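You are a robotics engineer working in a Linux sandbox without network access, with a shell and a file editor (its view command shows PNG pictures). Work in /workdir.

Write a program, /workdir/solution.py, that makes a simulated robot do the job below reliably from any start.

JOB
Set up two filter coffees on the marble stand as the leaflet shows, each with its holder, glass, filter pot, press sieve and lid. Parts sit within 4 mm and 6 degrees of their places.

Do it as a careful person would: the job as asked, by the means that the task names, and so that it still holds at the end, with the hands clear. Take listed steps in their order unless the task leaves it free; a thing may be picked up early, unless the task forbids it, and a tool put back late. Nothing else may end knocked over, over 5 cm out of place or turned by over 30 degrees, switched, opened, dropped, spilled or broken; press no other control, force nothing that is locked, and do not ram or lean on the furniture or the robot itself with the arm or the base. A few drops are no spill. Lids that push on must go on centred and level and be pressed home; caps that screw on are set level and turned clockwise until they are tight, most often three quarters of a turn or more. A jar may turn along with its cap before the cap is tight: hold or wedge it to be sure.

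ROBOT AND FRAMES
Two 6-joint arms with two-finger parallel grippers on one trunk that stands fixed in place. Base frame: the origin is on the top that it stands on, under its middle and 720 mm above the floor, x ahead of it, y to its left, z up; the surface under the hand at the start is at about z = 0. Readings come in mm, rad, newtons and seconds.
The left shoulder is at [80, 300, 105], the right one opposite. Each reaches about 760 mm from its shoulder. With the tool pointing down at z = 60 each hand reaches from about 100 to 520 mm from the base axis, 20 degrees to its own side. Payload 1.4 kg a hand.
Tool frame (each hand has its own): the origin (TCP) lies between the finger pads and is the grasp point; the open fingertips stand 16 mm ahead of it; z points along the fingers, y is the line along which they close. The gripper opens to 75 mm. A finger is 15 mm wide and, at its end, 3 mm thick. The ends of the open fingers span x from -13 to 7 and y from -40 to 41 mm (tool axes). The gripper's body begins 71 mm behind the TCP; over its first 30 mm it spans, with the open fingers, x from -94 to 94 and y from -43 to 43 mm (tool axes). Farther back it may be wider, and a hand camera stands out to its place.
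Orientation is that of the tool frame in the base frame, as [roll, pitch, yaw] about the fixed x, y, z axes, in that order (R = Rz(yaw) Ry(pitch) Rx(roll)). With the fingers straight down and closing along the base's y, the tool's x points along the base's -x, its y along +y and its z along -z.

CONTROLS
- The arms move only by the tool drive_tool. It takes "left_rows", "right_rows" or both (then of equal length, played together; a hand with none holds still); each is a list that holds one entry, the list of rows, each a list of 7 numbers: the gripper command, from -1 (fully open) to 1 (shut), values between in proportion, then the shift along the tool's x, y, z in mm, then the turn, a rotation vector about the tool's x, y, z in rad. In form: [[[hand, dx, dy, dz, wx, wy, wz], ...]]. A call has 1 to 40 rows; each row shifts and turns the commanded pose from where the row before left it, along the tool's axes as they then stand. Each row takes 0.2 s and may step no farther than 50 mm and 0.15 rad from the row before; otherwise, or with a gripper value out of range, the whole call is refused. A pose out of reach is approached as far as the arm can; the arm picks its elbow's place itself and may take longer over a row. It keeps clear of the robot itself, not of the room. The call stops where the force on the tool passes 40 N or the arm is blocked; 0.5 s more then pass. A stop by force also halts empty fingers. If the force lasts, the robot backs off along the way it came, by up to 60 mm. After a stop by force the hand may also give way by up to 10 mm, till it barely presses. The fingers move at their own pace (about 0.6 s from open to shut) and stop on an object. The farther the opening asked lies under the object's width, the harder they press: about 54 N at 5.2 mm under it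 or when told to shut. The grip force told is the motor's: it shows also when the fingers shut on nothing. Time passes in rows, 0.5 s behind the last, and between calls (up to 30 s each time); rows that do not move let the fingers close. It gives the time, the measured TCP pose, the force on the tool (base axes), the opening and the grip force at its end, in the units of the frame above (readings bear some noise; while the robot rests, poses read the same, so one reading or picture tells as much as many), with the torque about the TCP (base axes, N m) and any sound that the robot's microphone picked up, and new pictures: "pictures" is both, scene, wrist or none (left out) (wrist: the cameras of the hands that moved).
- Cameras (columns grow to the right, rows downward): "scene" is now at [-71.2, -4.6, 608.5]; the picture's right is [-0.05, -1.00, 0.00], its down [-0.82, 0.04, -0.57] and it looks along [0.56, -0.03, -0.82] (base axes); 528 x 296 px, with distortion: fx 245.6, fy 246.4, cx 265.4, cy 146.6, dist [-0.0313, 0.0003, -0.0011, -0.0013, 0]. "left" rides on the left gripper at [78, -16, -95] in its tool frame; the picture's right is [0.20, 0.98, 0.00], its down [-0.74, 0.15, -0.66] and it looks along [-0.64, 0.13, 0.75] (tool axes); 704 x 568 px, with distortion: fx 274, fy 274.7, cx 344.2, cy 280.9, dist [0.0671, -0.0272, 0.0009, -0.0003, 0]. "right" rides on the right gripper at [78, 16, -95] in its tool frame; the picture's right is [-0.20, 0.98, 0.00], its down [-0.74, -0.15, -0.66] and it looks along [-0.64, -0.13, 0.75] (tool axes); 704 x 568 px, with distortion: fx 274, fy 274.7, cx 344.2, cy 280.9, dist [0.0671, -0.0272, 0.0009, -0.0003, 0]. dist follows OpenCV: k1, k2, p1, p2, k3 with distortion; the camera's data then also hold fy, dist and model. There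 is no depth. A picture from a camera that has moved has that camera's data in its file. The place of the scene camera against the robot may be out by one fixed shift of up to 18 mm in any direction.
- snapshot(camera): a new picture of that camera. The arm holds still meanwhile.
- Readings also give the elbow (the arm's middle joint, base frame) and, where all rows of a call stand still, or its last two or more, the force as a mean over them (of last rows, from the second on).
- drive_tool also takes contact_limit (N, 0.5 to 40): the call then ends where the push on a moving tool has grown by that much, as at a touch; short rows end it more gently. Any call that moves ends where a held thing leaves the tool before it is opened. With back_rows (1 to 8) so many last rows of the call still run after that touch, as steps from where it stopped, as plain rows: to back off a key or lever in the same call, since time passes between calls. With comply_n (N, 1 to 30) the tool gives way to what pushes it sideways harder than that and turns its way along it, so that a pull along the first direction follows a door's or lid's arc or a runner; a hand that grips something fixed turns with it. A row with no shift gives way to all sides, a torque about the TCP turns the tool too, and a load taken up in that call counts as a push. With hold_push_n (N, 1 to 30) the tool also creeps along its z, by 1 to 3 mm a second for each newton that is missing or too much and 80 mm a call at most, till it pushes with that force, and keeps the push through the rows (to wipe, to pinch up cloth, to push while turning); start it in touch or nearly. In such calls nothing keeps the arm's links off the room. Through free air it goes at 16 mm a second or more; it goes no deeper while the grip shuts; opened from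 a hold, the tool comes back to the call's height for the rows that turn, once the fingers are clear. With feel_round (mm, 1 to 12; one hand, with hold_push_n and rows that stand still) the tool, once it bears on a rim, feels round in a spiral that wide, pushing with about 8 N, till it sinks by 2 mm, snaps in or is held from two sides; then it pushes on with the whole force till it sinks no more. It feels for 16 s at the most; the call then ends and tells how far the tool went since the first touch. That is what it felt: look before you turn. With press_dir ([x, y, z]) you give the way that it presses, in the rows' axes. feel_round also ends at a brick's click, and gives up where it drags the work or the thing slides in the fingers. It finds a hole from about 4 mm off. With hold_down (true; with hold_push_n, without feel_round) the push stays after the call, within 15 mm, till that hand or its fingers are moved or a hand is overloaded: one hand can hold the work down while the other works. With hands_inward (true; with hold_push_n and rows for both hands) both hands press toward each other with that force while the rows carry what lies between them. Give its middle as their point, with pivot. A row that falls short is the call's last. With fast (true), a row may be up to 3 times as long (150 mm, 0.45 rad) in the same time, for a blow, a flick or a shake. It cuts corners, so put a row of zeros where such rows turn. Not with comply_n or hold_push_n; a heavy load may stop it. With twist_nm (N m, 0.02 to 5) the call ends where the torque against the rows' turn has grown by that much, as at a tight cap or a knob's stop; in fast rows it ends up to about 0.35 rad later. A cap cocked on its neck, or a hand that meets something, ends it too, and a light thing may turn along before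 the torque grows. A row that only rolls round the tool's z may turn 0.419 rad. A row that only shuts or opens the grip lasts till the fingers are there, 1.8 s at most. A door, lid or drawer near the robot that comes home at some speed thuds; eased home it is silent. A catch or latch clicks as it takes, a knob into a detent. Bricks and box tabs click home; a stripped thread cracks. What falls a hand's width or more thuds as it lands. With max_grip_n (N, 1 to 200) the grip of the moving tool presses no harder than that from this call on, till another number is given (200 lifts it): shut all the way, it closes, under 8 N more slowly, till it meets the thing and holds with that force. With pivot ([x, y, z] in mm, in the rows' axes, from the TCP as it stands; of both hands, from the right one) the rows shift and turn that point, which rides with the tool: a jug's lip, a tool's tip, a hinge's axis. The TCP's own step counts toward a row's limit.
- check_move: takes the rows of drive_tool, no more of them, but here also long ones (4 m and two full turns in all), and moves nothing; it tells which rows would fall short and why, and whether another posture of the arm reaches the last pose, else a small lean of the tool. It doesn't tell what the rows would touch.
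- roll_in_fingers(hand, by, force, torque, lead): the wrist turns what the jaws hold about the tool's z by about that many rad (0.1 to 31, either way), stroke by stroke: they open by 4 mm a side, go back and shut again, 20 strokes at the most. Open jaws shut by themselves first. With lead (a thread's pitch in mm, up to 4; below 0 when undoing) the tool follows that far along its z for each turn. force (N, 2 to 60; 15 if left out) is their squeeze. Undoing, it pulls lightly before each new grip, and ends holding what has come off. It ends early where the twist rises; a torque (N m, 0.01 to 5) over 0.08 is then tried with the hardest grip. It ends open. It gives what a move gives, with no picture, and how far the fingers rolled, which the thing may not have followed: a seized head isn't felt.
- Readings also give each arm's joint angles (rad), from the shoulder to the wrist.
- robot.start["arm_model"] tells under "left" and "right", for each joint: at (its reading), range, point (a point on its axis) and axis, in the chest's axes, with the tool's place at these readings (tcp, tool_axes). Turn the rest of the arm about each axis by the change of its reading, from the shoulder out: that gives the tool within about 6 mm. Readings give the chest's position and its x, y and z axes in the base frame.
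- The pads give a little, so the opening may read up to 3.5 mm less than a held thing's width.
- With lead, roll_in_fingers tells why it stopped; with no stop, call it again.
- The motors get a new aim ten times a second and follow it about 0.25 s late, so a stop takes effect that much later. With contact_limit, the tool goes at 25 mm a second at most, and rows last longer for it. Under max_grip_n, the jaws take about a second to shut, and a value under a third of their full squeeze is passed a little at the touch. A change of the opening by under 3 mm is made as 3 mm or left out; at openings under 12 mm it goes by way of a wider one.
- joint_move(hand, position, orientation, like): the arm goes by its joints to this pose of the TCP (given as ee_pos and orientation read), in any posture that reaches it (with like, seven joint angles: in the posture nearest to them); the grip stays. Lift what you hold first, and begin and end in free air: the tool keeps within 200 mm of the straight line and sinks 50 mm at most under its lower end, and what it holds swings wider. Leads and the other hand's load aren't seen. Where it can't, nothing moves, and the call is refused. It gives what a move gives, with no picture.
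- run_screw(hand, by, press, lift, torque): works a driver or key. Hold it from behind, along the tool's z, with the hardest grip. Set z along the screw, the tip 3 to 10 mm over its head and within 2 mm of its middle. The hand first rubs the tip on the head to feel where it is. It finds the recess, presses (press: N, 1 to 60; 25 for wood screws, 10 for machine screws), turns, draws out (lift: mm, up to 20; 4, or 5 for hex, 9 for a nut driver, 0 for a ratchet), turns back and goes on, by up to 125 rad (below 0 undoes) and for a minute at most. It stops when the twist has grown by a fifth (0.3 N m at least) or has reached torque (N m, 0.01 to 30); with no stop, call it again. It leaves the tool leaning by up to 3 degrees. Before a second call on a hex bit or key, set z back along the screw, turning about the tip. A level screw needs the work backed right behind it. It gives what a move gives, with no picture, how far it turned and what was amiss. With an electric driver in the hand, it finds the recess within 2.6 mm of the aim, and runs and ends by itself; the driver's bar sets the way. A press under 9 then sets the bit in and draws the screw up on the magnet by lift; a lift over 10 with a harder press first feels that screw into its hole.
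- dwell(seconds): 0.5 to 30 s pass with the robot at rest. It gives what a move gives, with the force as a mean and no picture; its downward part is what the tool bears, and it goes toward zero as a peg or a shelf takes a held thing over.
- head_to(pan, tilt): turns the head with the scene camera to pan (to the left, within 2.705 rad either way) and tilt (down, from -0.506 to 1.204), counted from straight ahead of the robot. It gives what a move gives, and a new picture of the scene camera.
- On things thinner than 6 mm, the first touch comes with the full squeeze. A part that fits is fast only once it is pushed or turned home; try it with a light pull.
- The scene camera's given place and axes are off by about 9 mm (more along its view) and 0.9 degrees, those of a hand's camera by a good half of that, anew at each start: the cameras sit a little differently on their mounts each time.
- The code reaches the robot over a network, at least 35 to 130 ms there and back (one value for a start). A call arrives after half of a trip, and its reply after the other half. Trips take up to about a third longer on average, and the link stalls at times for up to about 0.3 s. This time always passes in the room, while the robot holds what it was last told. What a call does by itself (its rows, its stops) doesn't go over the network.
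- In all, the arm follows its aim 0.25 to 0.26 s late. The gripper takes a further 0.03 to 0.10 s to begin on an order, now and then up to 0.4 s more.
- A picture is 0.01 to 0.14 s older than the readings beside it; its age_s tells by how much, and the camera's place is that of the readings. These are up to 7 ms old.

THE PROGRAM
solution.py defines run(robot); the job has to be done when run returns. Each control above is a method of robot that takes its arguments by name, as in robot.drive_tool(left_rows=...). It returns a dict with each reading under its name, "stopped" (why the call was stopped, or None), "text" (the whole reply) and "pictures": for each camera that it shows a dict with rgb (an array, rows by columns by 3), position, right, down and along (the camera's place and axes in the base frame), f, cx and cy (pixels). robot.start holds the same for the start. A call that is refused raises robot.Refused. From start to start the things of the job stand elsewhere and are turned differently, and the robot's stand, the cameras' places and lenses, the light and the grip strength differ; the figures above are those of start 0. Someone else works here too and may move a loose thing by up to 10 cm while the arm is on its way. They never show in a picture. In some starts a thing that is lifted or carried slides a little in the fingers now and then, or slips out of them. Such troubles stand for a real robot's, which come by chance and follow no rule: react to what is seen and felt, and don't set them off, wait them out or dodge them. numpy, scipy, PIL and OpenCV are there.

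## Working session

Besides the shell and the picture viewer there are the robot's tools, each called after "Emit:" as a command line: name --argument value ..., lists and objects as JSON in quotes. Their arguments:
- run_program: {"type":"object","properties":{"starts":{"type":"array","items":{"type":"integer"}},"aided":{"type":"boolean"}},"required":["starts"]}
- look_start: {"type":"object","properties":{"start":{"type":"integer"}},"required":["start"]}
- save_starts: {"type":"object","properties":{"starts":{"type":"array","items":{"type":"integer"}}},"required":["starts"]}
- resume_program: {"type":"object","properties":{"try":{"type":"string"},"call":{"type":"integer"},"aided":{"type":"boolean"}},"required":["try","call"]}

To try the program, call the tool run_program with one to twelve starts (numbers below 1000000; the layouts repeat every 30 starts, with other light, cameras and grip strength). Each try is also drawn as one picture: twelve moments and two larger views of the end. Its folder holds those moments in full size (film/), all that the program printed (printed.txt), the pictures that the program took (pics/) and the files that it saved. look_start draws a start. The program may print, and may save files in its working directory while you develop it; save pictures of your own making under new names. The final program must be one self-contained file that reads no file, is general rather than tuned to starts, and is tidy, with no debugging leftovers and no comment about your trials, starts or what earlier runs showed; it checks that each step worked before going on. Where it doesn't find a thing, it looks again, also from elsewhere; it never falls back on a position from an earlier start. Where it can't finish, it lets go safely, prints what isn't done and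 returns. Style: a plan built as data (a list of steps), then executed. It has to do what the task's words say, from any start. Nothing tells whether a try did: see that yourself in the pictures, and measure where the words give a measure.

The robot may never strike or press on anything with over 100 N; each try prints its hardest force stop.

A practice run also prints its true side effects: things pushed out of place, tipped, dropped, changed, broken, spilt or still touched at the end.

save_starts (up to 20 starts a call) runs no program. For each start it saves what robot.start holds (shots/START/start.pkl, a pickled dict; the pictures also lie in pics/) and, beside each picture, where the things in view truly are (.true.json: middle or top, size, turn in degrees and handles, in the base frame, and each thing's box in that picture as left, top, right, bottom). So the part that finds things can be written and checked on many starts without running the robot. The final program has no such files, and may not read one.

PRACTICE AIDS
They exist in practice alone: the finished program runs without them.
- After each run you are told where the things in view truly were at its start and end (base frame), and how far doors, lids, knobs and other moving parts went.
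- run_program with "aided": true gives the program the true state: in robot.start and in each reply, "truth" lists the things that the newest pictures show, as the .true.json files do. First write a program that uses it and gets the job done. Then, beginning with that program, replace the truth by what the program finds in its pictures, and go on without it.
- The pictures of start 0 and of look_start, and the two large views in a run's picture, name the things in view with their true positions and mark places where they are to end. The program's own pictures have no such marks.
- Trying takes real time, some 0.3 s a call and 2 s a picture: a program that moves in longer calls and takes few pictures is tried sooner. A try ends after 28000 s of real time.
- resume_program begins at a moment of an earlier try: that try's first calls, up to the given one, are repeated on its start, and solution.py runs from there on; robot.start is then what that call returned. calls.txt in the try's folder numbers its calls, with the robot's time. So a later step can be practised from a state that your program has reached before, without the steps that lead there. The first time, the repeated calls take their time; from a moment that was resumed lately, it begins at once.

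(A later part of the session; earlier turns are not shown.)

```bash
cd /workdir && cat src/e_fit.py src/h_find.py
```

```text
# ---------------------------------------------------------------- fitting shapes to pictures

@dataclass(eq=False)
class Thing:
    shape: object
    pose: np.ndarray
    score: float = 0.0

    @property
    def middle(self):
        return self.pose[:3, 3] + self.pose[:3, 2] * self.shape.height / 2

    @property
    def tilt(self):
        return np.arccos(np.clip(self.pose[2, 2], -1, 1))

    def is_seen(self, expected):
        """Whether its fit shows it plainly, or faintly but just where it was expected."""
        return self.score > self.shape.plain - 0.12 * (np.linalg.norm(self.middle - expected.middle) < 4)


def leeway(shifts, turns, axes=np.eye(3), lever=np.zeros(3)):
    """Six likely errors of a pose, as columns: shifts (mm) along some axes, and turns (degrees) about them.

    The lever leads from the middle of the turns to the origin of the pose."""
    turning = axes * turns * DEG
    return np.block([[axes * shifts, np.cross(turning.T, lever).T], [np.zeros((3, 3)), turning]])


UNKNOWN = leeway((3, 3, 2.5), (6, 6, 6))
LEANING = leeway((3, 3, 1), (2, 2, 4))
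ASKEW = leeway((5, 5, 4), (9, 9, 4))
RESTING = leeway((3, 3, 0.5), (0.4, 0.4, 4))
STACKED = leeway((1.2, 1.2, 0.2), (0.2, 0.2, 0.7))
LYING_FLAT = leeway((30, 30, 0.1), (0.03, 0.03, 10))
EDGE_TRUST = 0.2        # neighbouring points of an edge share most of their errors


def sample(image, pixels):
    """Bilinear values of an image at pixels of shape (n, m, 2)."""
    pixels = pixels.astype(np.float32)
    return cv2.remap(image, pixels[..., 0], pixels[..., 1], cv2.INTER_LINEAR)


def hides_own(shape, eye, points):
    return shape.hides(eye, points + 0.8 * unit(eye - points)) & (not shape.clear)


def visible_edges(view, shape, pose, others=(), pitch=2.5):
    """The edge points of a shape that a view can show: points, directions, weights."""
    eye = view.pose[:3, 3]
    local_eye = carry(inverse(pose), eye[None])[0]
    points, along, weight = shape.edges(local_eye, pitch)
    keep = (weight > 0) & ~hides_own(shape, local_eye, points)
    world = carry(pose, points)
    keep &= view.shows(world)
    for other in others:
        back = inverse(other.pose)
        keep &= ~other.shape.hides(carry(back, eye[None])[0], carry(back, world + 0.8 * unit(eye - world)))
    return points[keep], along[keep], weight[keep]


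def edge_normals(view, world, along):
    pixels = view.project(world)
    step = unit(view.project(world + 0.1 * along) - pixels)
    return pixels, np.stack([-step[..., 1], step[..., 0]], -1)


def edge_terms(view, pose, edges, window):
    """Normal equations for a shift and a turn of the shape about its origin, with its score.

    The last two values are the summed evidence and the summed weight of the edge points."""
    points, along, weight = edges
    world = carry(pose, points)
    pixels, normals = edge_normals(view, world, along @ pose[:3, :3].T)
    offsets = np.linspace(-2.5, 2.5, 21) * window
    across = pixels[:, None] + offsets[:, None] * normals[:, None]
    contrast = contrast_across(sample(view.tensor, across), normals[:, None])
    pull = (contrast / (contrast.max(1, keepdims=True) + 0.03)) ** 2 * np.exp(-0.5 * (offsets / window) ** 2)
    miss = pull @ offsets / (pull.sum(1) + 1e-9)
    trust = EDGE_TRUST * weight * pull.max(1) / (0.3 + window) ** 2
    gain = np.column_stack([dot(view.project(world + 0.1 * axis) - pixels, normals) * 10 for axis in np.eye(3)])
    slope = np.hstack([gain, np.cross(world - pose[:3, 3], gain)])
    evidence = saturate(contrast[:, np.abs(offsets) <= 0.8].max(1))
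    return slope.T @ (slope * trust[:, None]), slope.T @ (trust * miss), weight @ evidence, weight.sum()


def refine(thing, views, windows, give, others=(), start=None):
    """The thing moved within a leeway until its edges lie on the pictures' edges, for each window (pixels)."""
    pose, tie = thing.pose if start is None else start, np.linalg.inv(give @ give.T)
    evidence = total = 0
    for window in windows:
        seen = [(view, visible_edges(view, thing.shape, pose, others)) for view in views]
        seen = [(view, edges) for view, edges in seen if len(edges[0]) > 8]
        if not seen:
            return Thing(thing.shape, pose)
        for _ in range(4):
            normal, pull, evidence, total = map(sum, zip(*(edge_terms(v, pose, e, window) for v, e in seen)))
            pose = nudged(pose, 1.4 * np.linalg.solve(normal + tie, pull - tie @ strain(pose, thing.pose)))
    return Thing(thing.shape, pose, evidence / (total + 5))


def fit_mount(arm, views):
    """Finds how a camera sits on its gripper, from the outline of the open fingers in the mean of its views."""
    blend = copy(views[0])
    blend.rgb = sum(view.rgb / np.float32(len(views)) for view in views)
    outline = np.array(FINGER_OUTLINE) + (0, OPEN / 2, 0)
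    edges = stack_edges([(*spaced(a, b, 1), 1.0) for a, b in (*outline, *outline * (1, -1, 1))])
    give, pose = leeway((4, 4, 4), (0.35, 0.35, 0.35), lever=(blend.tool - blend.pose)[:3, 3]), blend.tool
    tie = np.linalg.inv(give @ give.T)
    for window in np.geomspace(16, 1, 30):
        normal, pull, evidence, total = edge_terms(blend, pose, edges, window)
        pose = nudged(pose, np.linalg.solve(normal + tie, pull - tie @ strain(pose, blend.tool)))
    say(f'mount {evidence/total:.2f} {strain(inverse(pose)@blend.pose,arm.mount)*SC}')  #dev
    if evidence > 0.6 * total:
        arm.given_mount = inverse(pose) @ blend.pose
        arm.spread[6:12] = [0.5] * 3 + [0.15 * DEG] * 3
        arm.adjust(arm.errors)
    for view in views:
        view.update()


def align(views, windows, things=(), gives=(), pairs=(), arms=(), play=0.12 * DEG, others=()):
    """Adjusts the views, the things and, if given, the arms' errors together, one round for each window.

    Matched rays are to meet and the things' edges to lie on the pictures' edges, within about that
    many pixels. Each thing is tied by its leeway to the pose it came with."""
    size, count = len(ARM_SPREAD), len(views) + len(things)
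    homes = [thing.pose for thing in things]
    give = block_diag(play * np.eye(6 * len(views)), *gives, *(np.diag(arm.spread) for arm in arms))
    tie = np.linalg.inv(give @ give.T)
    for window in windows:
        normal, pull = np.zeros((6 * count, 6 * count)), np.zeros(6 * count)

        def add(a, b, terms):
            index = np.r_[6 * a:6 * a + 6, 6 * b:6 * b + 6]
            normal[np.ix_(index, index)] += terms[0]
            pull[index] += terms[1]

        for a, b, rays_a, rays_b in pairs:
            add(a, b, match_terms(views[a], views[b], rays_a, rays_b, 0.4 * window))
        sums = np.zeros((len(things), 2))
        for (i, view), (k, thing) in itertools.product(enumerate(views), enumerate(things)):
            edges = visible_edges(view, thing.shape, thing.pose, [t for t in (*things, *others) if t is not thing])
            if len(edges[0]) > 8:
                own, own_pull, *evidence = edge_terms(view, thing.pose, edges, window)
                link = np.hstack([-np.eye(6), np.eye(6)])
                link[:3, 3:6] = np.cross(np.eye(3), thing.pose[:3, 3] - view.pose[:3, 3])
                add(i, len(views) + k, (link.T @ own @ link, link.T @ own_pull))
                sums[k] += evidence
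        for thing, (evidence, total) in zip(things, sums):
            thing.score = evidence / (total + 5)
        slopes = np.eye(6 * count, len(tie))
        for i, view in enumerate(views):
            own = view.arm.camera_slopes(view.arm.true_joints(view.motors))
            slopes[6 * i:6 * i + 6, 6 * i:6 * i + 6] = own[:, :6]
            if arms:
                first = 6 * count + size * arms.index(view.arm)
                slopes[6 * i:6 * i + 6, first:first + size] = own
        state = np.concatenate([view.play for view in views] + [strain(t.pose, h) for t, h in zip(things, homes)]
                               + [arm.errors - ARM_USUAL for arm in arms])
        step = np.linalg.solve(slopes.T @ normal @ slopes + tie, slopes.T @ pull - tie @ state)
        for k, arm in enumerate(arms):
            arm.adjust(arm.errors + step[6 * count + size * k:][:size])
        for thing, own in zip(things, step[6 * len(views):6 * count].reshape(-1, 6)):
            thing.pose = nudged(thing.pose, own)
        for view, own in zip(views, step[:6 * count].reshape(-1, 6)):
            view.play = view.play + own
            view.update()


def calibrate(views, arms):
    """Finds the errors of arms and cameras from the spots that several views show; returns these matches."""
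    for arm in arms:
        fit_mount(arm, [view for view in views if view.arm is arm])
    for band, windows in ((0.2, (40, 3, 16)), (0.06, (12, 2, 10)), (0.015, (4, 1, 8))):
        pairs = match_views(views, band)
        align(views, np.geomspace(*windows), pairs=pairs, arms=arms, play=0.05 * DEG)
    return pairs


# ---------------------------------------------------------------- finding things

AREA = ((80, 640), (-660, 660))
LEAFLET_LEAN = 63 * DEG
VIEW_PLAY = 0.2 * DEG


def area_grid(pitch, area=AREA):
    return np.stack(np.meshgrid(*(np.arange(*ends, pitch) for ends in area), indexing="ij"), -1).astype(float)


def ground_gradients(views, height, tone, pitch):
    """The gradient (x, y, 2) of a mix of the tones over a level plane, averaged over the views."""
    grid = area_grid(pitch)
    points = np.concatenate([grid, np.full(grid.shape[:2] + (1,), height)], -1)
    total, weights = 0.0, 0.1
    for view in views:
        distance = np.linalg.norm(points - view.pose[:3, 3], axis=-1)
        seen = distance < 600
        seen[seen] = view.shows(points[seen])
        weight = ndimage.binary_erosion(seen, iterations=3) * np.minimum(1, (330 / distance) ** 3)
        mix = sample(cv2.GaussianBlur(view.tones @ np.float32(tone), (0, 0), 1.0), view.project(points))
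        gradient = np.stack(np.gradient(cv2.GaussianBlur(mix, (0, 0), 0.8)), -1)
        gradient /= np.sqrt(1 + dot(gradient, gradient)[..., None] / 0.15 ** 2)
        total, weights = total + weight[..., None] * gradient, weights + weight
    return (total / weights[..., None]).astype(np.float32)


def find_outlines(views, slab, yaws, count=1, taken=(), corners=None, pitch=4.0):
    """Poses of a slab's level outline, clear of things already taken, inside which its tone rises most."""
    gradients, grid = ground_gradients(views, slab.height, slab.tone, pitch), area_grid(pitch)
    corners = corners or slab.corners(0)[[0, 1, 2, 3, 0]]
    room = thing_gap(taken, np.concatenate([grid, np.broadcast_to((5, 0), grid.shape)], -1)[..., None, :])
    gradients[room < 8] = 0
    sides = [spaced(a, b, pitch / 2) for a, b in zip(corners, corners[1:])]
    points, inward = np.vstack([s[0] for s in sides]), np.cross(UP, np.vstack([s[1] for s in sides]))
    distances = np.linalg.norm(points, axis=1)
    half, fits, poses = int(distances.max() / pitch) + 2, [], []
    for yaw in yaws:
        kernel = np.zeros((2 * half + 1, 2 * half + 1, 2), np.float32)
        cells = np.round(points @ spin(2, yaw).T / pitch).astype(int) + half
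        np.add.at(kernel, (cells[:, 0], cells[:, 1]), (inward @ spin(2, yaw).T)[:, :2])
        fits.append(sum(cv2.filter2D(gradients[..., axis], -1, kernel[..., axis], borderType=cv2.BORDER_CONSTANT)
                        for axis in (0, 1)))
    fits = np.array(fits) * (room > 0.7 * distances.min())
    for _ in range(count):
        k, i, j = np.unravel_index(fits.argmax(), fits.shape)
        poses.append(frame(spin(2, yaws[k]), [*grid[i, j], 0]))
        fits[:, np.linalg.norm(grid - grid[i, j], axis=-1) < 1.9 * distances.min()] = 0
    return poses


def find_slabs(views):
    """The leaflet, the stand and the two boards: all paler or darker than the table, and less warm."""
    half = LEAFLET.size[1] / 2
    foot, = find_outlines(views, LEAFLET, np.arange(-30, 31) * DEG, corners=[(0, half, 0), (0, -half, 0)])
    slabs = [Thing(LEAFLET, foot @ frame(spin(1, -LEAFLET_LEAN)) @ frame(origin=(LEAFLET.size[0] / 2, 0, 0)))]
    for shape, count in ((STAND, 1), (BOARD, 2)):
        poses = find_outlines(views, shape, np.arange(0, 180, 2) * DEG, count, slabs)
        slabs += [Thing(shape, pose) for pose in sorted(poses, key=lambda pose: -pose[1, 3])]
    return slabs


@lru_cache(None)
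def templates(shape, count=48):
    """Points and directions of a part's edges as seen from its x side, for each 10 degrees off its axis."""
    out = []
    for angle in (np.arange(18) + 0.5) * 10 * DEG:
        eye = 280 * spin(1, angle)[:, 2] + shape.height / 2 * UP
        points, along, weight = replace(shape, wire=()).edges(eye, 1.5)
        weight = weight * ~hides_own(shape, eye, points)
        chosen = np.searchsorted(np.cumsum(weight), (np.arange(count) + 0.5) / count * weight.sum())
        out.append(np.vstack([points[chosen] - shape.height / 2 * UP, along[chosen]]).T.astype(np.float32))
    return out


def template_fits(shape, view, middles, axes):
    """For a part with each of these middles and axes: its weighted agreement with a view, and that weight."""
    towards, fits = view.pose[:3, 3] - middles, np.zeros((len(middles), 2), np.float32)
    distance = np.linalg.norm(towards, axis=1)
    near = np.flatnonzero(distance < 520)
    near = near[view.shows(middles[near], 20)]
    bins = (np.arccos(np.clip(dot(unit(towards[near]), axes[near]), -0.999, 1)) / (10 * DEG)).astype(int)
    height, width = view.rgb.shape[:2]
    for k in np.unique(bins):
        own = near[bins == k]
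        side = unit(np.cross(axes[own], towards[own]))
        turned = view.pose[:3, :3].T @ np.stack([np.cross(side, axes[own]), side, axes[own]], -1)
        local = (turned.astype(np.float32).reshape(-1, 3) @ templates(shape)[k]).reshape(len(own), 3, 2, -1)
        points = local[:, :, 0] - (towards[own] @ view.pose[:3, :3]).astype(np.float32)[..., None]
        flat = points[:, :2] / points[:, 2:]
        way = local[:, :2, 1] - flat * local[:, 2:, 1]
        direction = (np.arctan2(way[:, 1], way[:, 0]) * (8 / np.pi) + 8.5).astype(np.int32) & 7
        r2 = flat[:, 0] ** 2 + flat[:, 1] ** 2
        gain = 1 + r2 * (float(view.dist[0]) + r2 * float(view.dist[1]))
        column, row = ((flat[:, i] * gain * float(view.focal[i]) + float(view.centre[i] + 0.5))
                       .clip(0, size - 1).astype(np.int32) for i, size in enumerate((width, height)))
        fits[own, 1] = np.minimum(1, (300 / distance[own]) ** 3)
        fits[own, 0] = fits[own, 1] * view.edge_maps.take((direction * height + row) * width + column).mean(1) / 127
    return fits


def rough_scores(shape, views, middles, axes):
    """How well a part with each of these middles and axes agrees with the views."""
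    sums = sum((in_blocks(partial(template_fits, shape, view), 7000, middles, axes) for view in views),
               np.tile((0, 0.6), (len(middles), 1)))
    return sums[:, 0] / sums[:, 1]


@lru_cache(None)
def rests(shape):
    """(tilt of the axis, height of the middle) for each way that a part can lie on a plane, upright first."""
    section = np.array([(side * r, z - shape.height / 2) for r, z in shape.solid for side in (-1, 1)])
    hull, out = ConvexHull(section), []
    for (a, b), (nr, nz, offset) in zip(section[hull.simplices], hull.equations):
        if nr > -1e-6 and (a @ (nz, -nr)) * (b @ (nz, -nr)) < 0:
            out.append((np.arctan2(abs(nr), -nz), -offset))
    return sorted(out)


def settled(thing, grounds, within=1):
    """A part laid exactly as it would rest on one of some level grounds, if it nearly does; and its leeway."""
    axis = thing.pose[:3, 2]
    off, tilt, height = min((max(abs(thing.tilt - tilt) / (4.5 * DEG), abs(thing.middle[2] - ground - height) / 3.5),
                             tilt, ground + height) for tilt, height in rests(thing.shape) for ground in grounds)
    if off > within:
        return thing, LEANING
    wanted = np.cos(tilt) * UP + np.sin(tilt) * unit(axis * (1, 1, 0))
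    origin = np.array([*thing.middle[:2], height]) - wanted * thing.shape.height / 2
    return Thing(thing.shape, frame(swing(axis, wanted) @ thing.pose[:3, :3], origin), thing.score), RESTING


def resting_places(shape, spots, slabs, tilt, height):
    """Middles and axes of a part that rests over these spots, on or against the slabs, in this way."""
    spots = np.column_stack([spots, np.zeros(len(spots))])
    ground, edge, outward = np.zeros(len(spots)), np.full(len(spots), 999.0), np.zeros(spots.shape)
    for slab in slabs:
        local = carry(inverse(slab.pose), spots)[:, :2]
        beyond = np.abs(local) - np.array(slab.shape.size[:2]) / 2
        away = np.where(beyond.max(1, keepdims=True) > 0, beyond.clip(0), beyond == beyond.max(1, keepdims=True))
        nearer = beyond.max(1) < edge
        edge[nearer], outward[nearer] = beyond.max(1)[nearer], (unit(away * np.sign(local)) @ slab.pose[:3, :2].T)[nearer]
        ground[beyond.max(1) < 3] = slab.shape.height
    level = spots + (ground + height)[:, None] * UP
    if 0.1 < tilt < 3:
        axes = spin(2, np.arange(0, 360, 15) * DEG) @ spin(1, tilt)[:, 2]
        return np.repeat(level, len(axes), 0), np.tile(axes, (len(level), 1))
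    middles, axes = [level], [np.tile(UP, (len(level), 1))]
    rim = (edge > -12) & (edge < shape.radius + 8)
    for lean in np.array([5, 11, 17, 23]) * DEG:
        middles.append(spots[rim] + (0.9 * shape.radius * np.sin(lean) + height * np.cos(lean)) * UP)
        axes.append(np.cos(lean) * UP + np.sin(lean) * outward[rim])
    return np.vstack(middles), np.vstack(axes) * np.cos(tilt)


def near_views(views, point, count=7):
    """The nearest views that show a point."""
    showing = [view for view in views if view.shows(point[None], 10)[0]]
    return sorted(showing, key=lambda view: np.linalg.norm(view.pose[:3, 3] - point))[:count]


def bare(thing):
    """A part without its handle and slots."""
    return Thing(replace(thing.shape, wire=()), thing.pose) if thing.shape.wire else thing


def with_handle(shape, pose, views, others):
    """The pose of a part turned about its axis till the slots, and then the handle, fit the views."""
    def evidence(turned, beyond):
        seen = [(view, visible_edges(view, shape, turned, others, 3)) for view in views]
        seen = [(view, [values[edges[0][:, 0] > beyond] for values in edges]) for view, edges in seen]
        terms = [edge_terms(view, turned, edges, 1)[2:] for view, edges in seen if len(edges[0])]
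        return sum(found - 0.35 * total for found, total in terms)

    pose = max(pose @ frame(spin(2, np.arange(-10, 10, 2) * DEG)), key=lambda turned: evidence(turned, -np.inf))
    poses = pose @ frame(spin(2, SLOT_ANGLES))
    return poses[np.argmax([evidence(turned, shape.radius + 2.5) for turned in poses] + 6 * (SLOT_ANGLES == 0))]


def search(shape, views, area, slabs, taken, ways, count):
    """The likeliest places of a part in an area, beside things already taken, each fitted to the views."""
    places = []
    for tilt, height in ways:
        spots = area_grid(6 if 0.1 < tilt < 3 else 4, area).reshape(-1, 2)
        balls = np.column_stack([spots, np.broadcast_to((20, 0), spots.shape)])[:, None]
        places.append(np.float32(resting_places(shape, spots[thing_gap(taken, balls) > 14], slabs, tilt, height)))
    middles, axes = places = np.concatenate(places, 1)
    scores, found = rough_scores(shape, views, middles, axes), []
    for _ in range(count * (len(scores) > 0)):
        best = scores.argmax()
        pose = frame(swing(UP, axes[best] + (1e-9, 0, 0)), middles[best]) @ frame(origin=-shape.height / 2 * UP)
        fitted = refine(bare(Thing(shape, pose)), near_views(views, middles[best]), (2.5, 1.5, 1), UNKNOWN, taken)
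        found.append(Thing(shape, fitted.pose, fitted.score))
        scores[np.linalg.norm(middles - middles[best], axis=1) < 22] = -1
    return found


def overlap(a, b):
    return np.linalg.norm((a.middle - b.middle)[:2]) < 0.8 * (a.shape.radius + b.shape.radius)


def find_parts(views, wanted, area, slabs, taken, any_way=False, margin=0):
    """Parts of the wanted shapes, as many as are listed of each, that the views show in an area.

    The glasses come after the plainer parts, which might pass for them; what they hide comes last."""
    found = []

    def lacking(shape):
        return wanted.count(shape) > [thing.shape for thing in found].count(shape)

    for shapes, count in (((HOLDER, POT, SIEVE, LID), 6), ((GLASS,), 8), (PARTS, 20)):
        likely = [thing for shape in filter(lacking, shapes) for thing in
                  search(shape, views, area, slabs, [*taken, *found],
                         rests(shape)[:None if any_way else 1 + shape.clear], count)]
        for thing in sorted(likely, key=lambda thing: -thing.score):
            plain = thing.score > thing.shape.plain + margin
            if plain and lacking(thing.shape) and not any(overlap(thing, other) for other in found):
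                found.append(thing)
    for thing in found:
        if thing.shape.wire:
            near, others = near_views(views, thing.middle), [*taken, *(t for t in found if t is not thing)]
            thing.pose = with_handle(thing.shape, thing.pose, near, others)
            thing.pose = refine(thing, near, (1.3, 1), LEANING, others).pose
    return found


def track(thing, views, give, others):
    """A part fitted anew, within a few times its leeway from its last pose; a handle may be anywhere round it."""
    draws = np.random.default_rng(0).normal(size=(20000, 6)) * np.linspace(0.7, 2.5, 20000)[:, None]
    steps = draws @ give.T
    poses = frame(turn(steps[:, 3:]) @ thing.pose[:3, :3], thing.pose[:3, 3] + steps[:, :3])
    middles = carry(poses, thing.shape.height / 2 * UP[None])[:, 0]
    scores = rough_scores(thing.shape, views, middles, poses[:, :3, 2]) - 0.001 * dot(draws, draws)
    starts = [thing.pose]
    for _ in range(2):
        best = scores.argmax()
        starts.append(frame(swing(thing.pose[:3, 2], poses[best, :3, 2]) @ thing.pose[:3, :3], poses[best, :3, 3]))
        scores[np.linalg.norm(middles - middles[best], axis=1) < 3] = -1
    fits = [refine(bare(thing), views, (3, 2, 1.3, 1), give, others, start) for start in starts]
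    best = max(fits, key=lambda fit: fit.score - 0.002 * np.sum(np.linalg.solve(give, strain(fit.pose, thing.pose)) ** 2))
    if not thing.shape.wire:
        return best
    turned = inverse(best.pose) @ with_handle(thing.shape, best.pose, views, others)
    return refine(Thing(thing.shape, thing.pose @ turned), views, (1.5, 1), give, others, best.pose @ turned)


def register(view, point, things, others, reach=10):
    """Turns a view by the few pixels that lay the edges of some things near a point on the picture's."""
    seen = [(thing.pose, visible_edges(view, thing.shape, thing.pose, [t for t in others if t is not thing]))
            for thing in things]
    world = np.vstack([carry(pose, edges[0]) for pose, edges in seen] + [point])
    along = np.vstack([edges[1] @ pose[:3, :3].T for pose, edges in seen] + [UP])
    weight = np.concatenate([edges[2] for _, edges in seen] + [[0]]) / (1 + dot(world - point, world - point) / 90 ** 2)
    pixels, normals = edge_normals(view, world, along)
    gain = np.stack([(view.project(world + 0.1 * axis) - pixels) * 10 for axis in np.eye(3)], -1)
    slopes = view.arm.camera_slopes(view.arm.true_joints(view.motors))[:, :6]
    flow = -gain @ (slopes[:3] + np.cross(slopes[3:].T, (world - view.pose[:3, 3])[:, None]).swapaxes(1, 2))
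    shifts = area_grid(1, [(-reach, reach + 1)] * 2).reshape(-1, 2)
    plays = shifts @ np.linalg.pinv(flow[-1]).T
    moved = (pixels[..., None] + flow @ plays.T + 0.5).clip(0, np.array(view.rgb.shape[1::-1])[:, None] - 1).astype(int)
    direction = (np.arctan2(-normals[:, 0], normals[:, 1]) * (8 / np.pi) + 8.5).astype(int) & 7
    fit = weight @ view.edge_maps[direction[:, None], moved[:, 1], moved[:, 0]] / (127 * weight.sum() + 1e3)
    view.play = view.play + plays[np.argmax(fit - 0.0004 * dot(shifts, shifts))]
    view.update()


def measure(part, give, bases, views, others):
    """A part fitted anew against the stand and the parts under it, which are fitted anew with it."""
    if bases:
        for view in views:
            register(view, part.middle, bases, [part, *others])
        align(views, (2, 1.5), bases, [STACKED] * len(bases), play=VIEW_PLAY, others=[part])
    part = track(part, views, give, others)
    align(views, (2, 1.5, 1.2, 1, 1, 1), [part, *bases], [give] + [STACKED] * len(bases), play=VIEW_PLAY,
          others=[thing for thing in others if thing not in bases])
    return part
```

Emit:
run_program --starts '[10,13,14,15,16,17,20,21]' --aided true

```text
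start 10: the program ran to its end; ended at 923 s after 418 calls; force stops 0; side effects: none; picture: runs/017_start10/film.png
truly, at the start (base frame, mm): marble stand middle [231.0, -44.0, 9.0], turned 27.0 degrees; glass holder middle [203.0, 255.0, 32.0], turned 70.0 degrees; coffee glass middle [475.0, 274.0, 50.0], turned -61.0 degrees; filter pot middle [407.0, 126.0, 39.0], turned 168.0 degrees; press sieve middle [354.0, 208.0, 27.0], turned -94.0 degrees; filter lid middle [171.0, 153.0, 16.0], turned 60.0 degrees; glass holder middle [282.0, -355.0, 34.0], turned -90.0 degrees; coffee glass middle [480.0, -412.0, 50.0], turned -55.0 degrees; filter pot middle [460.0, -190.0, 39.0], turned 79.0 degrees; press sieve middle [353.0, -184.0, 27.0], turned 89.0 degrees; filter lid middle [228.0, -228.0, 26.0], turned -28.0 degrees; right filter coffee parts board middle [357.0, -295.0, 5.0], turned -90.0 degrees; left filter coffee parts board middle [349.0, 209.0, 5.0], turned -94.0 degrees; filter coffee leaflet middle [611.0, -56.0, 133.0], turned -90.0 degrees
truly, at the end (base frame, mm): marble stand middle [231.0, -44.0, 9.0], turned 27.0 degrees; glass holder middle [290.0, -14.0, 32.0], turned 27.0 degrees; coffee glass middle [281.0, -18.0, 52.0], turned -74.0 degrees; filter pot middle [280.0, -19.0, 113.0], turned -166.0 degrees; filter lid middle [280.0, -18.0, 151.0], turned 31.0 degrees; glass holder middle [172.0, -74.0, 32.0], turned -153.0 degrees; coffee glass middle [181.0, -69.0, 52.0], turned 9.0 degrees; filter pot middle [181.0, -69.0, 113.0], turned 155.0 degrees; filter lid middle [181.0, -70.0, 151.0], turned -52.0 degrees; right filter coffee parts board middle [357.0, -295.0, 5.0], turned -90.0 degrees; left filter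 coffee parts board middle [349.0, 209.0, 5.0], turned -94.0 degrees
The left coffee's holder did not go down into its seat.
The left coffee's holder did not go down into its seat.
The left coffee's holder did not go down into its seat.
Both filter coffees are set up.
calls 418 pics 139 wall 1703 robot 1407 cpu 124 mem 296

start 13: the program ran to its end; ended at 766 s after 326 calls; force stops 0; side effects: none; picture: runs/017_start13/film.png
truly, at the start (base frame, mm): marble stand middle [314.0, 38.0, 9.0], turned 14.0 degrees; coffee glass middle [392.0, 205.0, 50.0], turned -176.0 degrees; filter pot middle [280.0, 350.0, 39.0], turned 140.0 degrees; press sieve middle [301.0, 195.0, 27.0], turned -98.0 degrees; filter lid middle [201.0, 221.0, 26.0], turned 122.0 degrees; glass holder middle [238.0, -335.0, 34.0], turned -86.0 degrees; coffee glass middle [447.0, -321.0, 50.0], turned -166.0 degrees; filter pot middle [410.0, -167.0, 39.0], turned -86.0 degrees; press sieve middle [348.0, -258.0, 27.0], turned -89.0 degrees; filter lid middle [139.0, -222.0, 17.0], turned 166.0 degrees; left filter coffee parts board middle [304.0, 300.0, 5.0], turned -93.0 degrees; right filter coffee parts board middle [308.0, -270.0, 5.0], turned -86.0 degrees; filter coffee leaflet middle [573.0, 30.0, 133.0], turned -91.0 degrees
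truly, at the end (base frame, mm): marble stand middle [314.0, 38.0, 9.0], turned 14.0 degrees; glass holder middle [377.0, 54.0, 32.0], turned 14.0 degrees; coffee glass middle [367.0, 51.0, 52.0], turned 148.0 degrees; filter pot middle [368.0, 50.0, 113.0], turned 94.0 degrees; filter lid middle [368.0, 51.0, 151.0], turned 135.0 degrees; glass holder middle [250.0, 22.0, 32.0], turned -166.0 degrees; coffee glass middle [260.0, 24.0, 52.0], turned -124.0 degrees; filter pot middle [260.0, 23.0, 113.0], turned -53.0 degrees; filter lid middle [259.0, 23.0, 151.0], turned -74.0 degrees; left filter coffee parts board middle [304.0, 300.0, 5.0], turned -93.0 degrees; right filter coffee parts board middle [308.0, -270.0, 5.0], turned -86.0 degrees
Both filter coffees are set up.
calls 326 pics 121 wall 1447 robot 1156 cpu 115 mem 291

start 14: the program ran to its end; ended at 821 s after 351 calls; force stops 0; side effects: none; picture: runs/017_start14/film.png
truly, at the start (base frame, mm): marble stand middle [277.0, -20.0, 9.0], turned -3.0 degrees; glass holder middle [213.0, 369.0, 34.0], turned 150.0 degrees; coffee glass middle [398.0, 380.0, 50.0], turned -34.0 degrees; filter pot middle [405.0, 199.0, 39.0], turned 80.0 degrees; press sieve middle [511.0, 384.0, 23.0], turned -136.0 degrees; filter lid middle [272.0, 187.0, 26.0], turned -134.0 degrees; glass holder middle [298.0, -279.0, 34.0], turned -11.0 degrees; coffee glass middle [494.0, -331.0, 50.0], turned -136.0 degrees; filter pot middle [438.0, -189.0, 39.0], turned 20.0 degrees; press sieve middle [336.0, -140.0, 27.0], turned -173.0 degrees; filter lid middle [243.0, -184.0, 26.0], turned -41.0 degrees; left filter coffee parts board middle [357.0, 285.0, 5.0], turned -90.0 degrees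; right filter coffee parts board middle [353.0, -247.0, 5.0], turned -82.0 degrees; filter coffee leaflet middle [626.0, 37.0, 133.0], turned -91.0 degrees
truly, at the end (base frame, mm): marble stand middle [277.0, -20.0, 9.0], turned -3.0 degrees; glass holder middle [211.0, -17.0, 32.0], turned 176.0 degrees; coffee glass middle [221.0, -17.0, 52.0], turned -99.0 degrees; filter pot middle [222.0, -16.0, 113.0], turned 18.0 degrees; filter lid middle [222.0, -16.0, 151.0], turned -126.0 degrees; glass holder middle [343.0, -23.0, 32.0], turned -3.0 degrees; coffee glass middle [333.0, -23.0, 52.0], turned -83.0 degrees; filter pot middle [333.0, -22.0, 113.0], turned 14.0 degrees; filter lid middle [333.0, -21.0, 151.0], turned 16.0 degrees; left filter coffee parts board middle [357.0, 285.0, 5.0], turned -90.0 degrees; right filter coffee parts board middle [353.0, -247.0, 5.0], turned -82.0 degrees
The right coffee's pot is not where it was.
Both filter coffees are set up.
calls 351 pics 128 wall 1540 robot 1249 cpu 120 mem 292

start 15: the program ran to its end; ended at 806 s after 334 calls; force stops 0; side effects: none; picture: runs/017_start15/film.png
truly, at the start (base frame, mm): marble stand middle [251.0, 112.0, 9.0], turned -176.0 degrees; glass holder middle [227.0, 389.0, 34.0], turned 63.0 degrees; coffee glass middle [482.0, 360.0, 50.0], turned 117.0 degrees; filter pot middle [394.0, 325.0, 39.0], turned 1.0 degrees; press sieve middle [501.0, 443.0, 24.0], turned 3.0 degrees; filter lid middle [281.0, 281.0, 26.0], turned -135.0 degrees; glass holder middle [290.0, -331.0, 34.0], turned -20.0 degrees; coffee glass middle [479.0, -308.0, 50.0], turned -105.0 degrees; filter pot middle [429.0, -116.0, 39.0], turned 32.0 degrees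; press sieve middle [390.0, -225.0, 27.0], turned -108.0 degrees; filter lid middle [213.0, -119.0, 26.0], turned -144.0 degrees; right filter coffee parts board middle [342.0, -207.0, 5.0], turned -84.0 degrees; left filter coffee parts board middle [355.0, 314.0, 5.0], turned -91.0 degrees; filter coffee leaflet middle [622.0, 88.0, 133.0], turned -88.0 degrees
truly, at the end (base frame, mm): marble stand middle [251.0, 112.0, 9.0], turned -176.0 degrees; glass holder middle [316.0, 117.0, 32.0], turned 4.0 degrees; coffee glass middle [307.0, 116.0, 52.0], turned 126.0 degrees; filter pot middle [307.0, 116.0, 113.0], turned -65.0 degrees; filter lid middle [307.0, 116.0, 151.0], turned -147.0 degrees; glass holder middle [186.0, 108.0, 32.0], turned -176.0 degrees; coffee glass middle [196.0, 109.0, 52.0], turned -51.0 degrees; filter pot middle [196.0, 109.0, 113.0], turned 135.0 degrees; filter lid middle [196.0, 108.0, 151.0], turned -72.0 degrees; left filter coffee parts board middle [355.0, 314.0, 5.0], turned -91.0 degrees; right filter coffee parts board middle [342.0, -207.0, 5.0], turned -84.0 degrees
Both filter coffees are set up.
calls 334 pics 121 wall 1479 robot 1199 cpu 112 mem 311

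start 16: the program ran to its end; ended at 777 s after 333 calls; force stops 0; side effects: none; picture: runs/017_start16/film.png
truly, at the start (base frame, mm): marble stand middle [324.0, 91.0, 9.0], turned 12.0 degrees; glass holder middle [218.0, 348.0, 34.0], turned 105.0 degrees; coffee glass middle [468.0, 397.0, 50.0], turned 56.0 degrees; filter pot middle [382.0, 265.0, 39.0], turned -33.0 degrees; press sieve middle [307.0, 418.0, 27.0], turned -38.0 degrees; filter lid middle [230.0, 237.0, 26.0], turned -87.0 degrees; glass holder middle [281.0, -247.0, 34.0], turned -91.0 degrees; coffee glass middle [450.0, -388.0, 27.0], turned 155.0 degrees; filter pot middle [413.0, -84.0, 39.0], turned -73.0 degrees; press sieve middle [488.0, -193.0, 27.0], turned 72.0 degrees; filter lid middle [183.0, -143.0, 16.0], turned -137.0 degrees; left filter coffee parts board middle [345.0, 331.0, 5.0], turned -81.0 degrees; right filter coffee parts board middle [357.0, -187.0, 5.0], turned -91.0 degrees; filter coffee leaflet middle [622.0, 70.0, 133.0], turned -90.0 degrees
truly, at the end (base frame, mm): marble stand middle [324.0, 91.0, 9.0], turned 12.0 degrees; glass holder middle [388.0, 105.0, 32.0], turned 12.0 degrees; coffee glass middle [379.0, 102.0, 52.0], turned 19.0 degrees; filter pot middle [379.0, 102.0, 113.0], turned -91.0 degrees; filter lid middle [378.0, 102.0, 151.0], turned -131.0 degrees; glass holder middle [260.0, 78.0, 32.0], turned -168.0 degrees; coffee glass middle [268.0, 80.0, 52.0], turned -127.0 degrees; filter pot middle [269.0, 81.0, 113.0], turned -86.0 degrees; filter lid middle [268.0, 81.0, 151.0], turned -17.0 degrees; left filter coffee parts board middle [345.0, 331.0, 5.0], turned -81.0 degrees; right filter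 coffee parts board middle [357.0, -187.0, 5.0], turned -91.0 degrees
Both filter coffees are set up.
calls 333 pics 121 wall 1452 robot 1170 cpu 111 mem 293

start 17: the program ran to its end; ended at 881 s after 375 calls; force stops 0; side effects: none; picture: runs/017_start17/film.png
truly, at the start (base frame, mm): marble stand middle [339.0, -8.0, 9.0], turned -17.0 degrees; glass holder middle [177.0, 160.0, 24.0], turned -60.0 degrees; coffee glass middle [455.0, 332.0, 50.0], turned -84.0 degrees; filter pot middle [361.0, 166.0, 39.0], turned 40.0 degrees; press sieve middle [330.0, 315.0, 27.0], turned 73.0 degrees; filter lid middle [246.0, 293.0, 26.0], turned 18.0 degrees; glass holder middle [146.0, -187.0, 24.0], turned 90.0 degrees; coffee glass middle [346.0, -352.0, 50.0], turned 64.0 degrees; filter pot middle [331.0, -179.0, 39.0], turned 2.0 degrees; press sieve middle [414.0, -222.0, 27.0], turned 53.0 degrees; filter lid middle [235.0, -270.0, 26.0], turned 74.0 degrees; left filter coffee parts board middle [337.0, 242.0, 5.0], turned -83.0 degrees; right filter coffee parts board middle [309.0, -270.0, 5.0], turned -101.0 degrees; filter coffee leaflet middle [621.0, -64.0, 133.0], turned -92.0 degrees
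truly, at the end (base frame, mm): marble stand middle [339.0, -8.0, 9.0], turned -17.0 degrees; glass holder middle [276.0, 11.0, 32.0], turned 163.0 degrees; coffee glass middle [286.0, 8.0, 52.0], turned -162.0 degrees; filter pot middle [286.0, 8.0, 113.0], turned -35.0 degrees; filter lid middle [286.0, 8.0, 151.0], turned -63.0 degrees; glass holder middle [402.0, -27.0, 32.0], turned -17.0 degrees; coffee glass middle [393.0, -24.0, 52.0], turned 94.0 degrees; filter pot middle [392.0, -25.0, 113.0], turned 19.0 degrees; filter lid middle [391.0, -25.0, 151.0], turned 104.0 degrees; right filter coffee parts board middle [309.0, -270.0, 5.0], turned -101.0 degrees; left filter coffee parts board middle [337.0, 242.0, 5.0], turned -83.0 degrees
A move was cut short: out of reach.
A move was cut short: out of reach.
Both filter coffees are set up.
calls 375 pics 131 wall 1588 robot 1274 cpu 138 mem 289

start 20: the program ran to its end; ended at 756 s after 336 calls; force stops 0; side effects: none; picture: runs/017_start20/film.png
truly, at the start (base frame, mm): marble stand middle [375.0, 5.0, 9.0], turned -4.0 degrees; glass holder middle [212.0, 267.0, 34.0], turned -128.0 degrees; coffee glass middle [494.0, 359.0, 45.0], turned 111.0 degrees; filter pot middle [416.0, 137.0, 39.0], turned 93.0 degrees; press sieve middle [342.0, 328.0, 27.0], turned 29.0 degrees; filter lid middle [197.0, 132.0, 24.0], turned -25.0 degrees; glass holder middle [281.0, -351.0, 34.0], turned -92.0 degrees; coffee glass middle [368.0, -362.0, 50.0], turned 53.0 degrees; filter pot middle [491.0, -301.0, 39.0], turned 166.0 degrees; press sieve middle [374.0, -209.0, 27.0], turned 87.0 degrees; filter lid middle [279.0, -192.0, 26.0], turned -80.0 degrees; right filter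 coffee parts board middle [357.0, -294.0, 5.0], turned -92.0 degrees; left filter coffee parts board middle [342.0, 215.0, 5.0], turned -88.0 degrees; filter coffee leaflet middle [619.0, -1.0, 133.0], turned -89.0 degrees
truly, at the end (base frame, mm): marble stand middle [375.0, 5.0, 9.0], turned -4.0 degrees; glass holder middle [311.0, 10.0, 32.0], turned 176.0 degrees; coffee glass middle [321.0, 9.0, 52.0], turned 109.0 degrees; filter pot middle [320.0, 9.0, 113.0], turned 59.0 degrees; filter lid middle [320.0, 8.0, 151.0], turned -105.0 degrees; glass holder middle [441.0, 1.0, 32.0], turned -3.0 degrees; coffee glass middle [432.0, 2.0, 52.0], turned 95.0 degrees; filter pot middle [432.0, 3.0, 113.0], turned -165.0 degrees; filter lid middle [432.0, 2.0, 151.0], turned -6.0 degrees; right filter coffee parts board middle [357.0, -294.0, 5.0], turned -92.0 degrees; left filter coffee parts board middle [342.0, 215.0, 5.0], turned -88.0 degrees
Both filter coffees are set up.
calls 336 pics 121 wall 1423 robot 1139 cpu 117 mem 287

start 21: the program ran to its end; ended at 868 s after 358 calls; force stops 0; side effects: none; picture: runs/017_start21/film.png
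truly, at the start (base frame, mm): marble stand middle [260.0, -38.0, 9.0], turned 11.0 degrees; glass holder middle [176.0, 230.0, 24.0], turned -55.0 degrees; coffee glass middle [323.0, 432.0, 27.0], turned 20.0 degrees; filter pot middle [476.0, 267.0, 39.0], turned -67.0 degrees; press sieve middle [449.0, 365.0, 27.0], turned 21.0 degrees; filter lid middle [204.0, 129.0, 23.0], turned -61.0 degrees; glass holder middle [280.0, -337.0, 34.0], turned -89.0 degrees; coffee glass middle [367.0, -381.0, 50.0], turned -132.0 degrees; filter pot middle [452.0, -171.0, 39.0], turned -97.0 degrees; press sieve middle [372.0, -207.0, 27.0], turned 92.0 degrees; filter lid middle [195.0, -224.0, 22.0], turned -8.0 degrees; right filter coffee parts board middle [355.0, -277.0, 5.0], turned -89.0 degrees; left filter coffee parts board middle [346.0, 243.0, 5.0], turned -84.0 degrees; filter coffee leaflet middle [625.0, -42.0, 133.0], turned -91.0 degrees
truly, at the end (base frame, mm): marble stand middle [260.0, -38.0, 9.0], turned 11.0 degrees; glass holder middle [195.0, -51.0, 32.0], turned -169.0 degrees; coffee glass middle [205.0, -49.0, 52.0], turned -128.0 degrees; filter pot middle [205.0, -50.0, 113.0], turned -19.0 degrees; filter lid middle [205.0, -49.0, 151.0], turned 2.0 degrees; glass holder middle [325.0, -26.0, 32.0], turned 11.0 degrees; coffee glass middle [314.0, -27.0, 52.0], turned -75.0 degrees; filter pot middle [315.0, -27.0, 113.0], turned -52.0 degrees; filter lid middle [314.0, -26.0, 151.0], turned -8.0 degrees; right filter coffee parts board middle [355.0, -277.0, 5.0], turned -89.0 degrees; left filter coffee parts board middle [346.0, 242.0, 5.0], turned -84.0 degrees
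A move was cut short: stopped in row 12 (left hand): the held thing left the tool; the commanded pose is now the measured one.
Both filter coffees are set up.
calls 358 pics 129 wall 1567 robot 1280 cpu 121 mem 290
```

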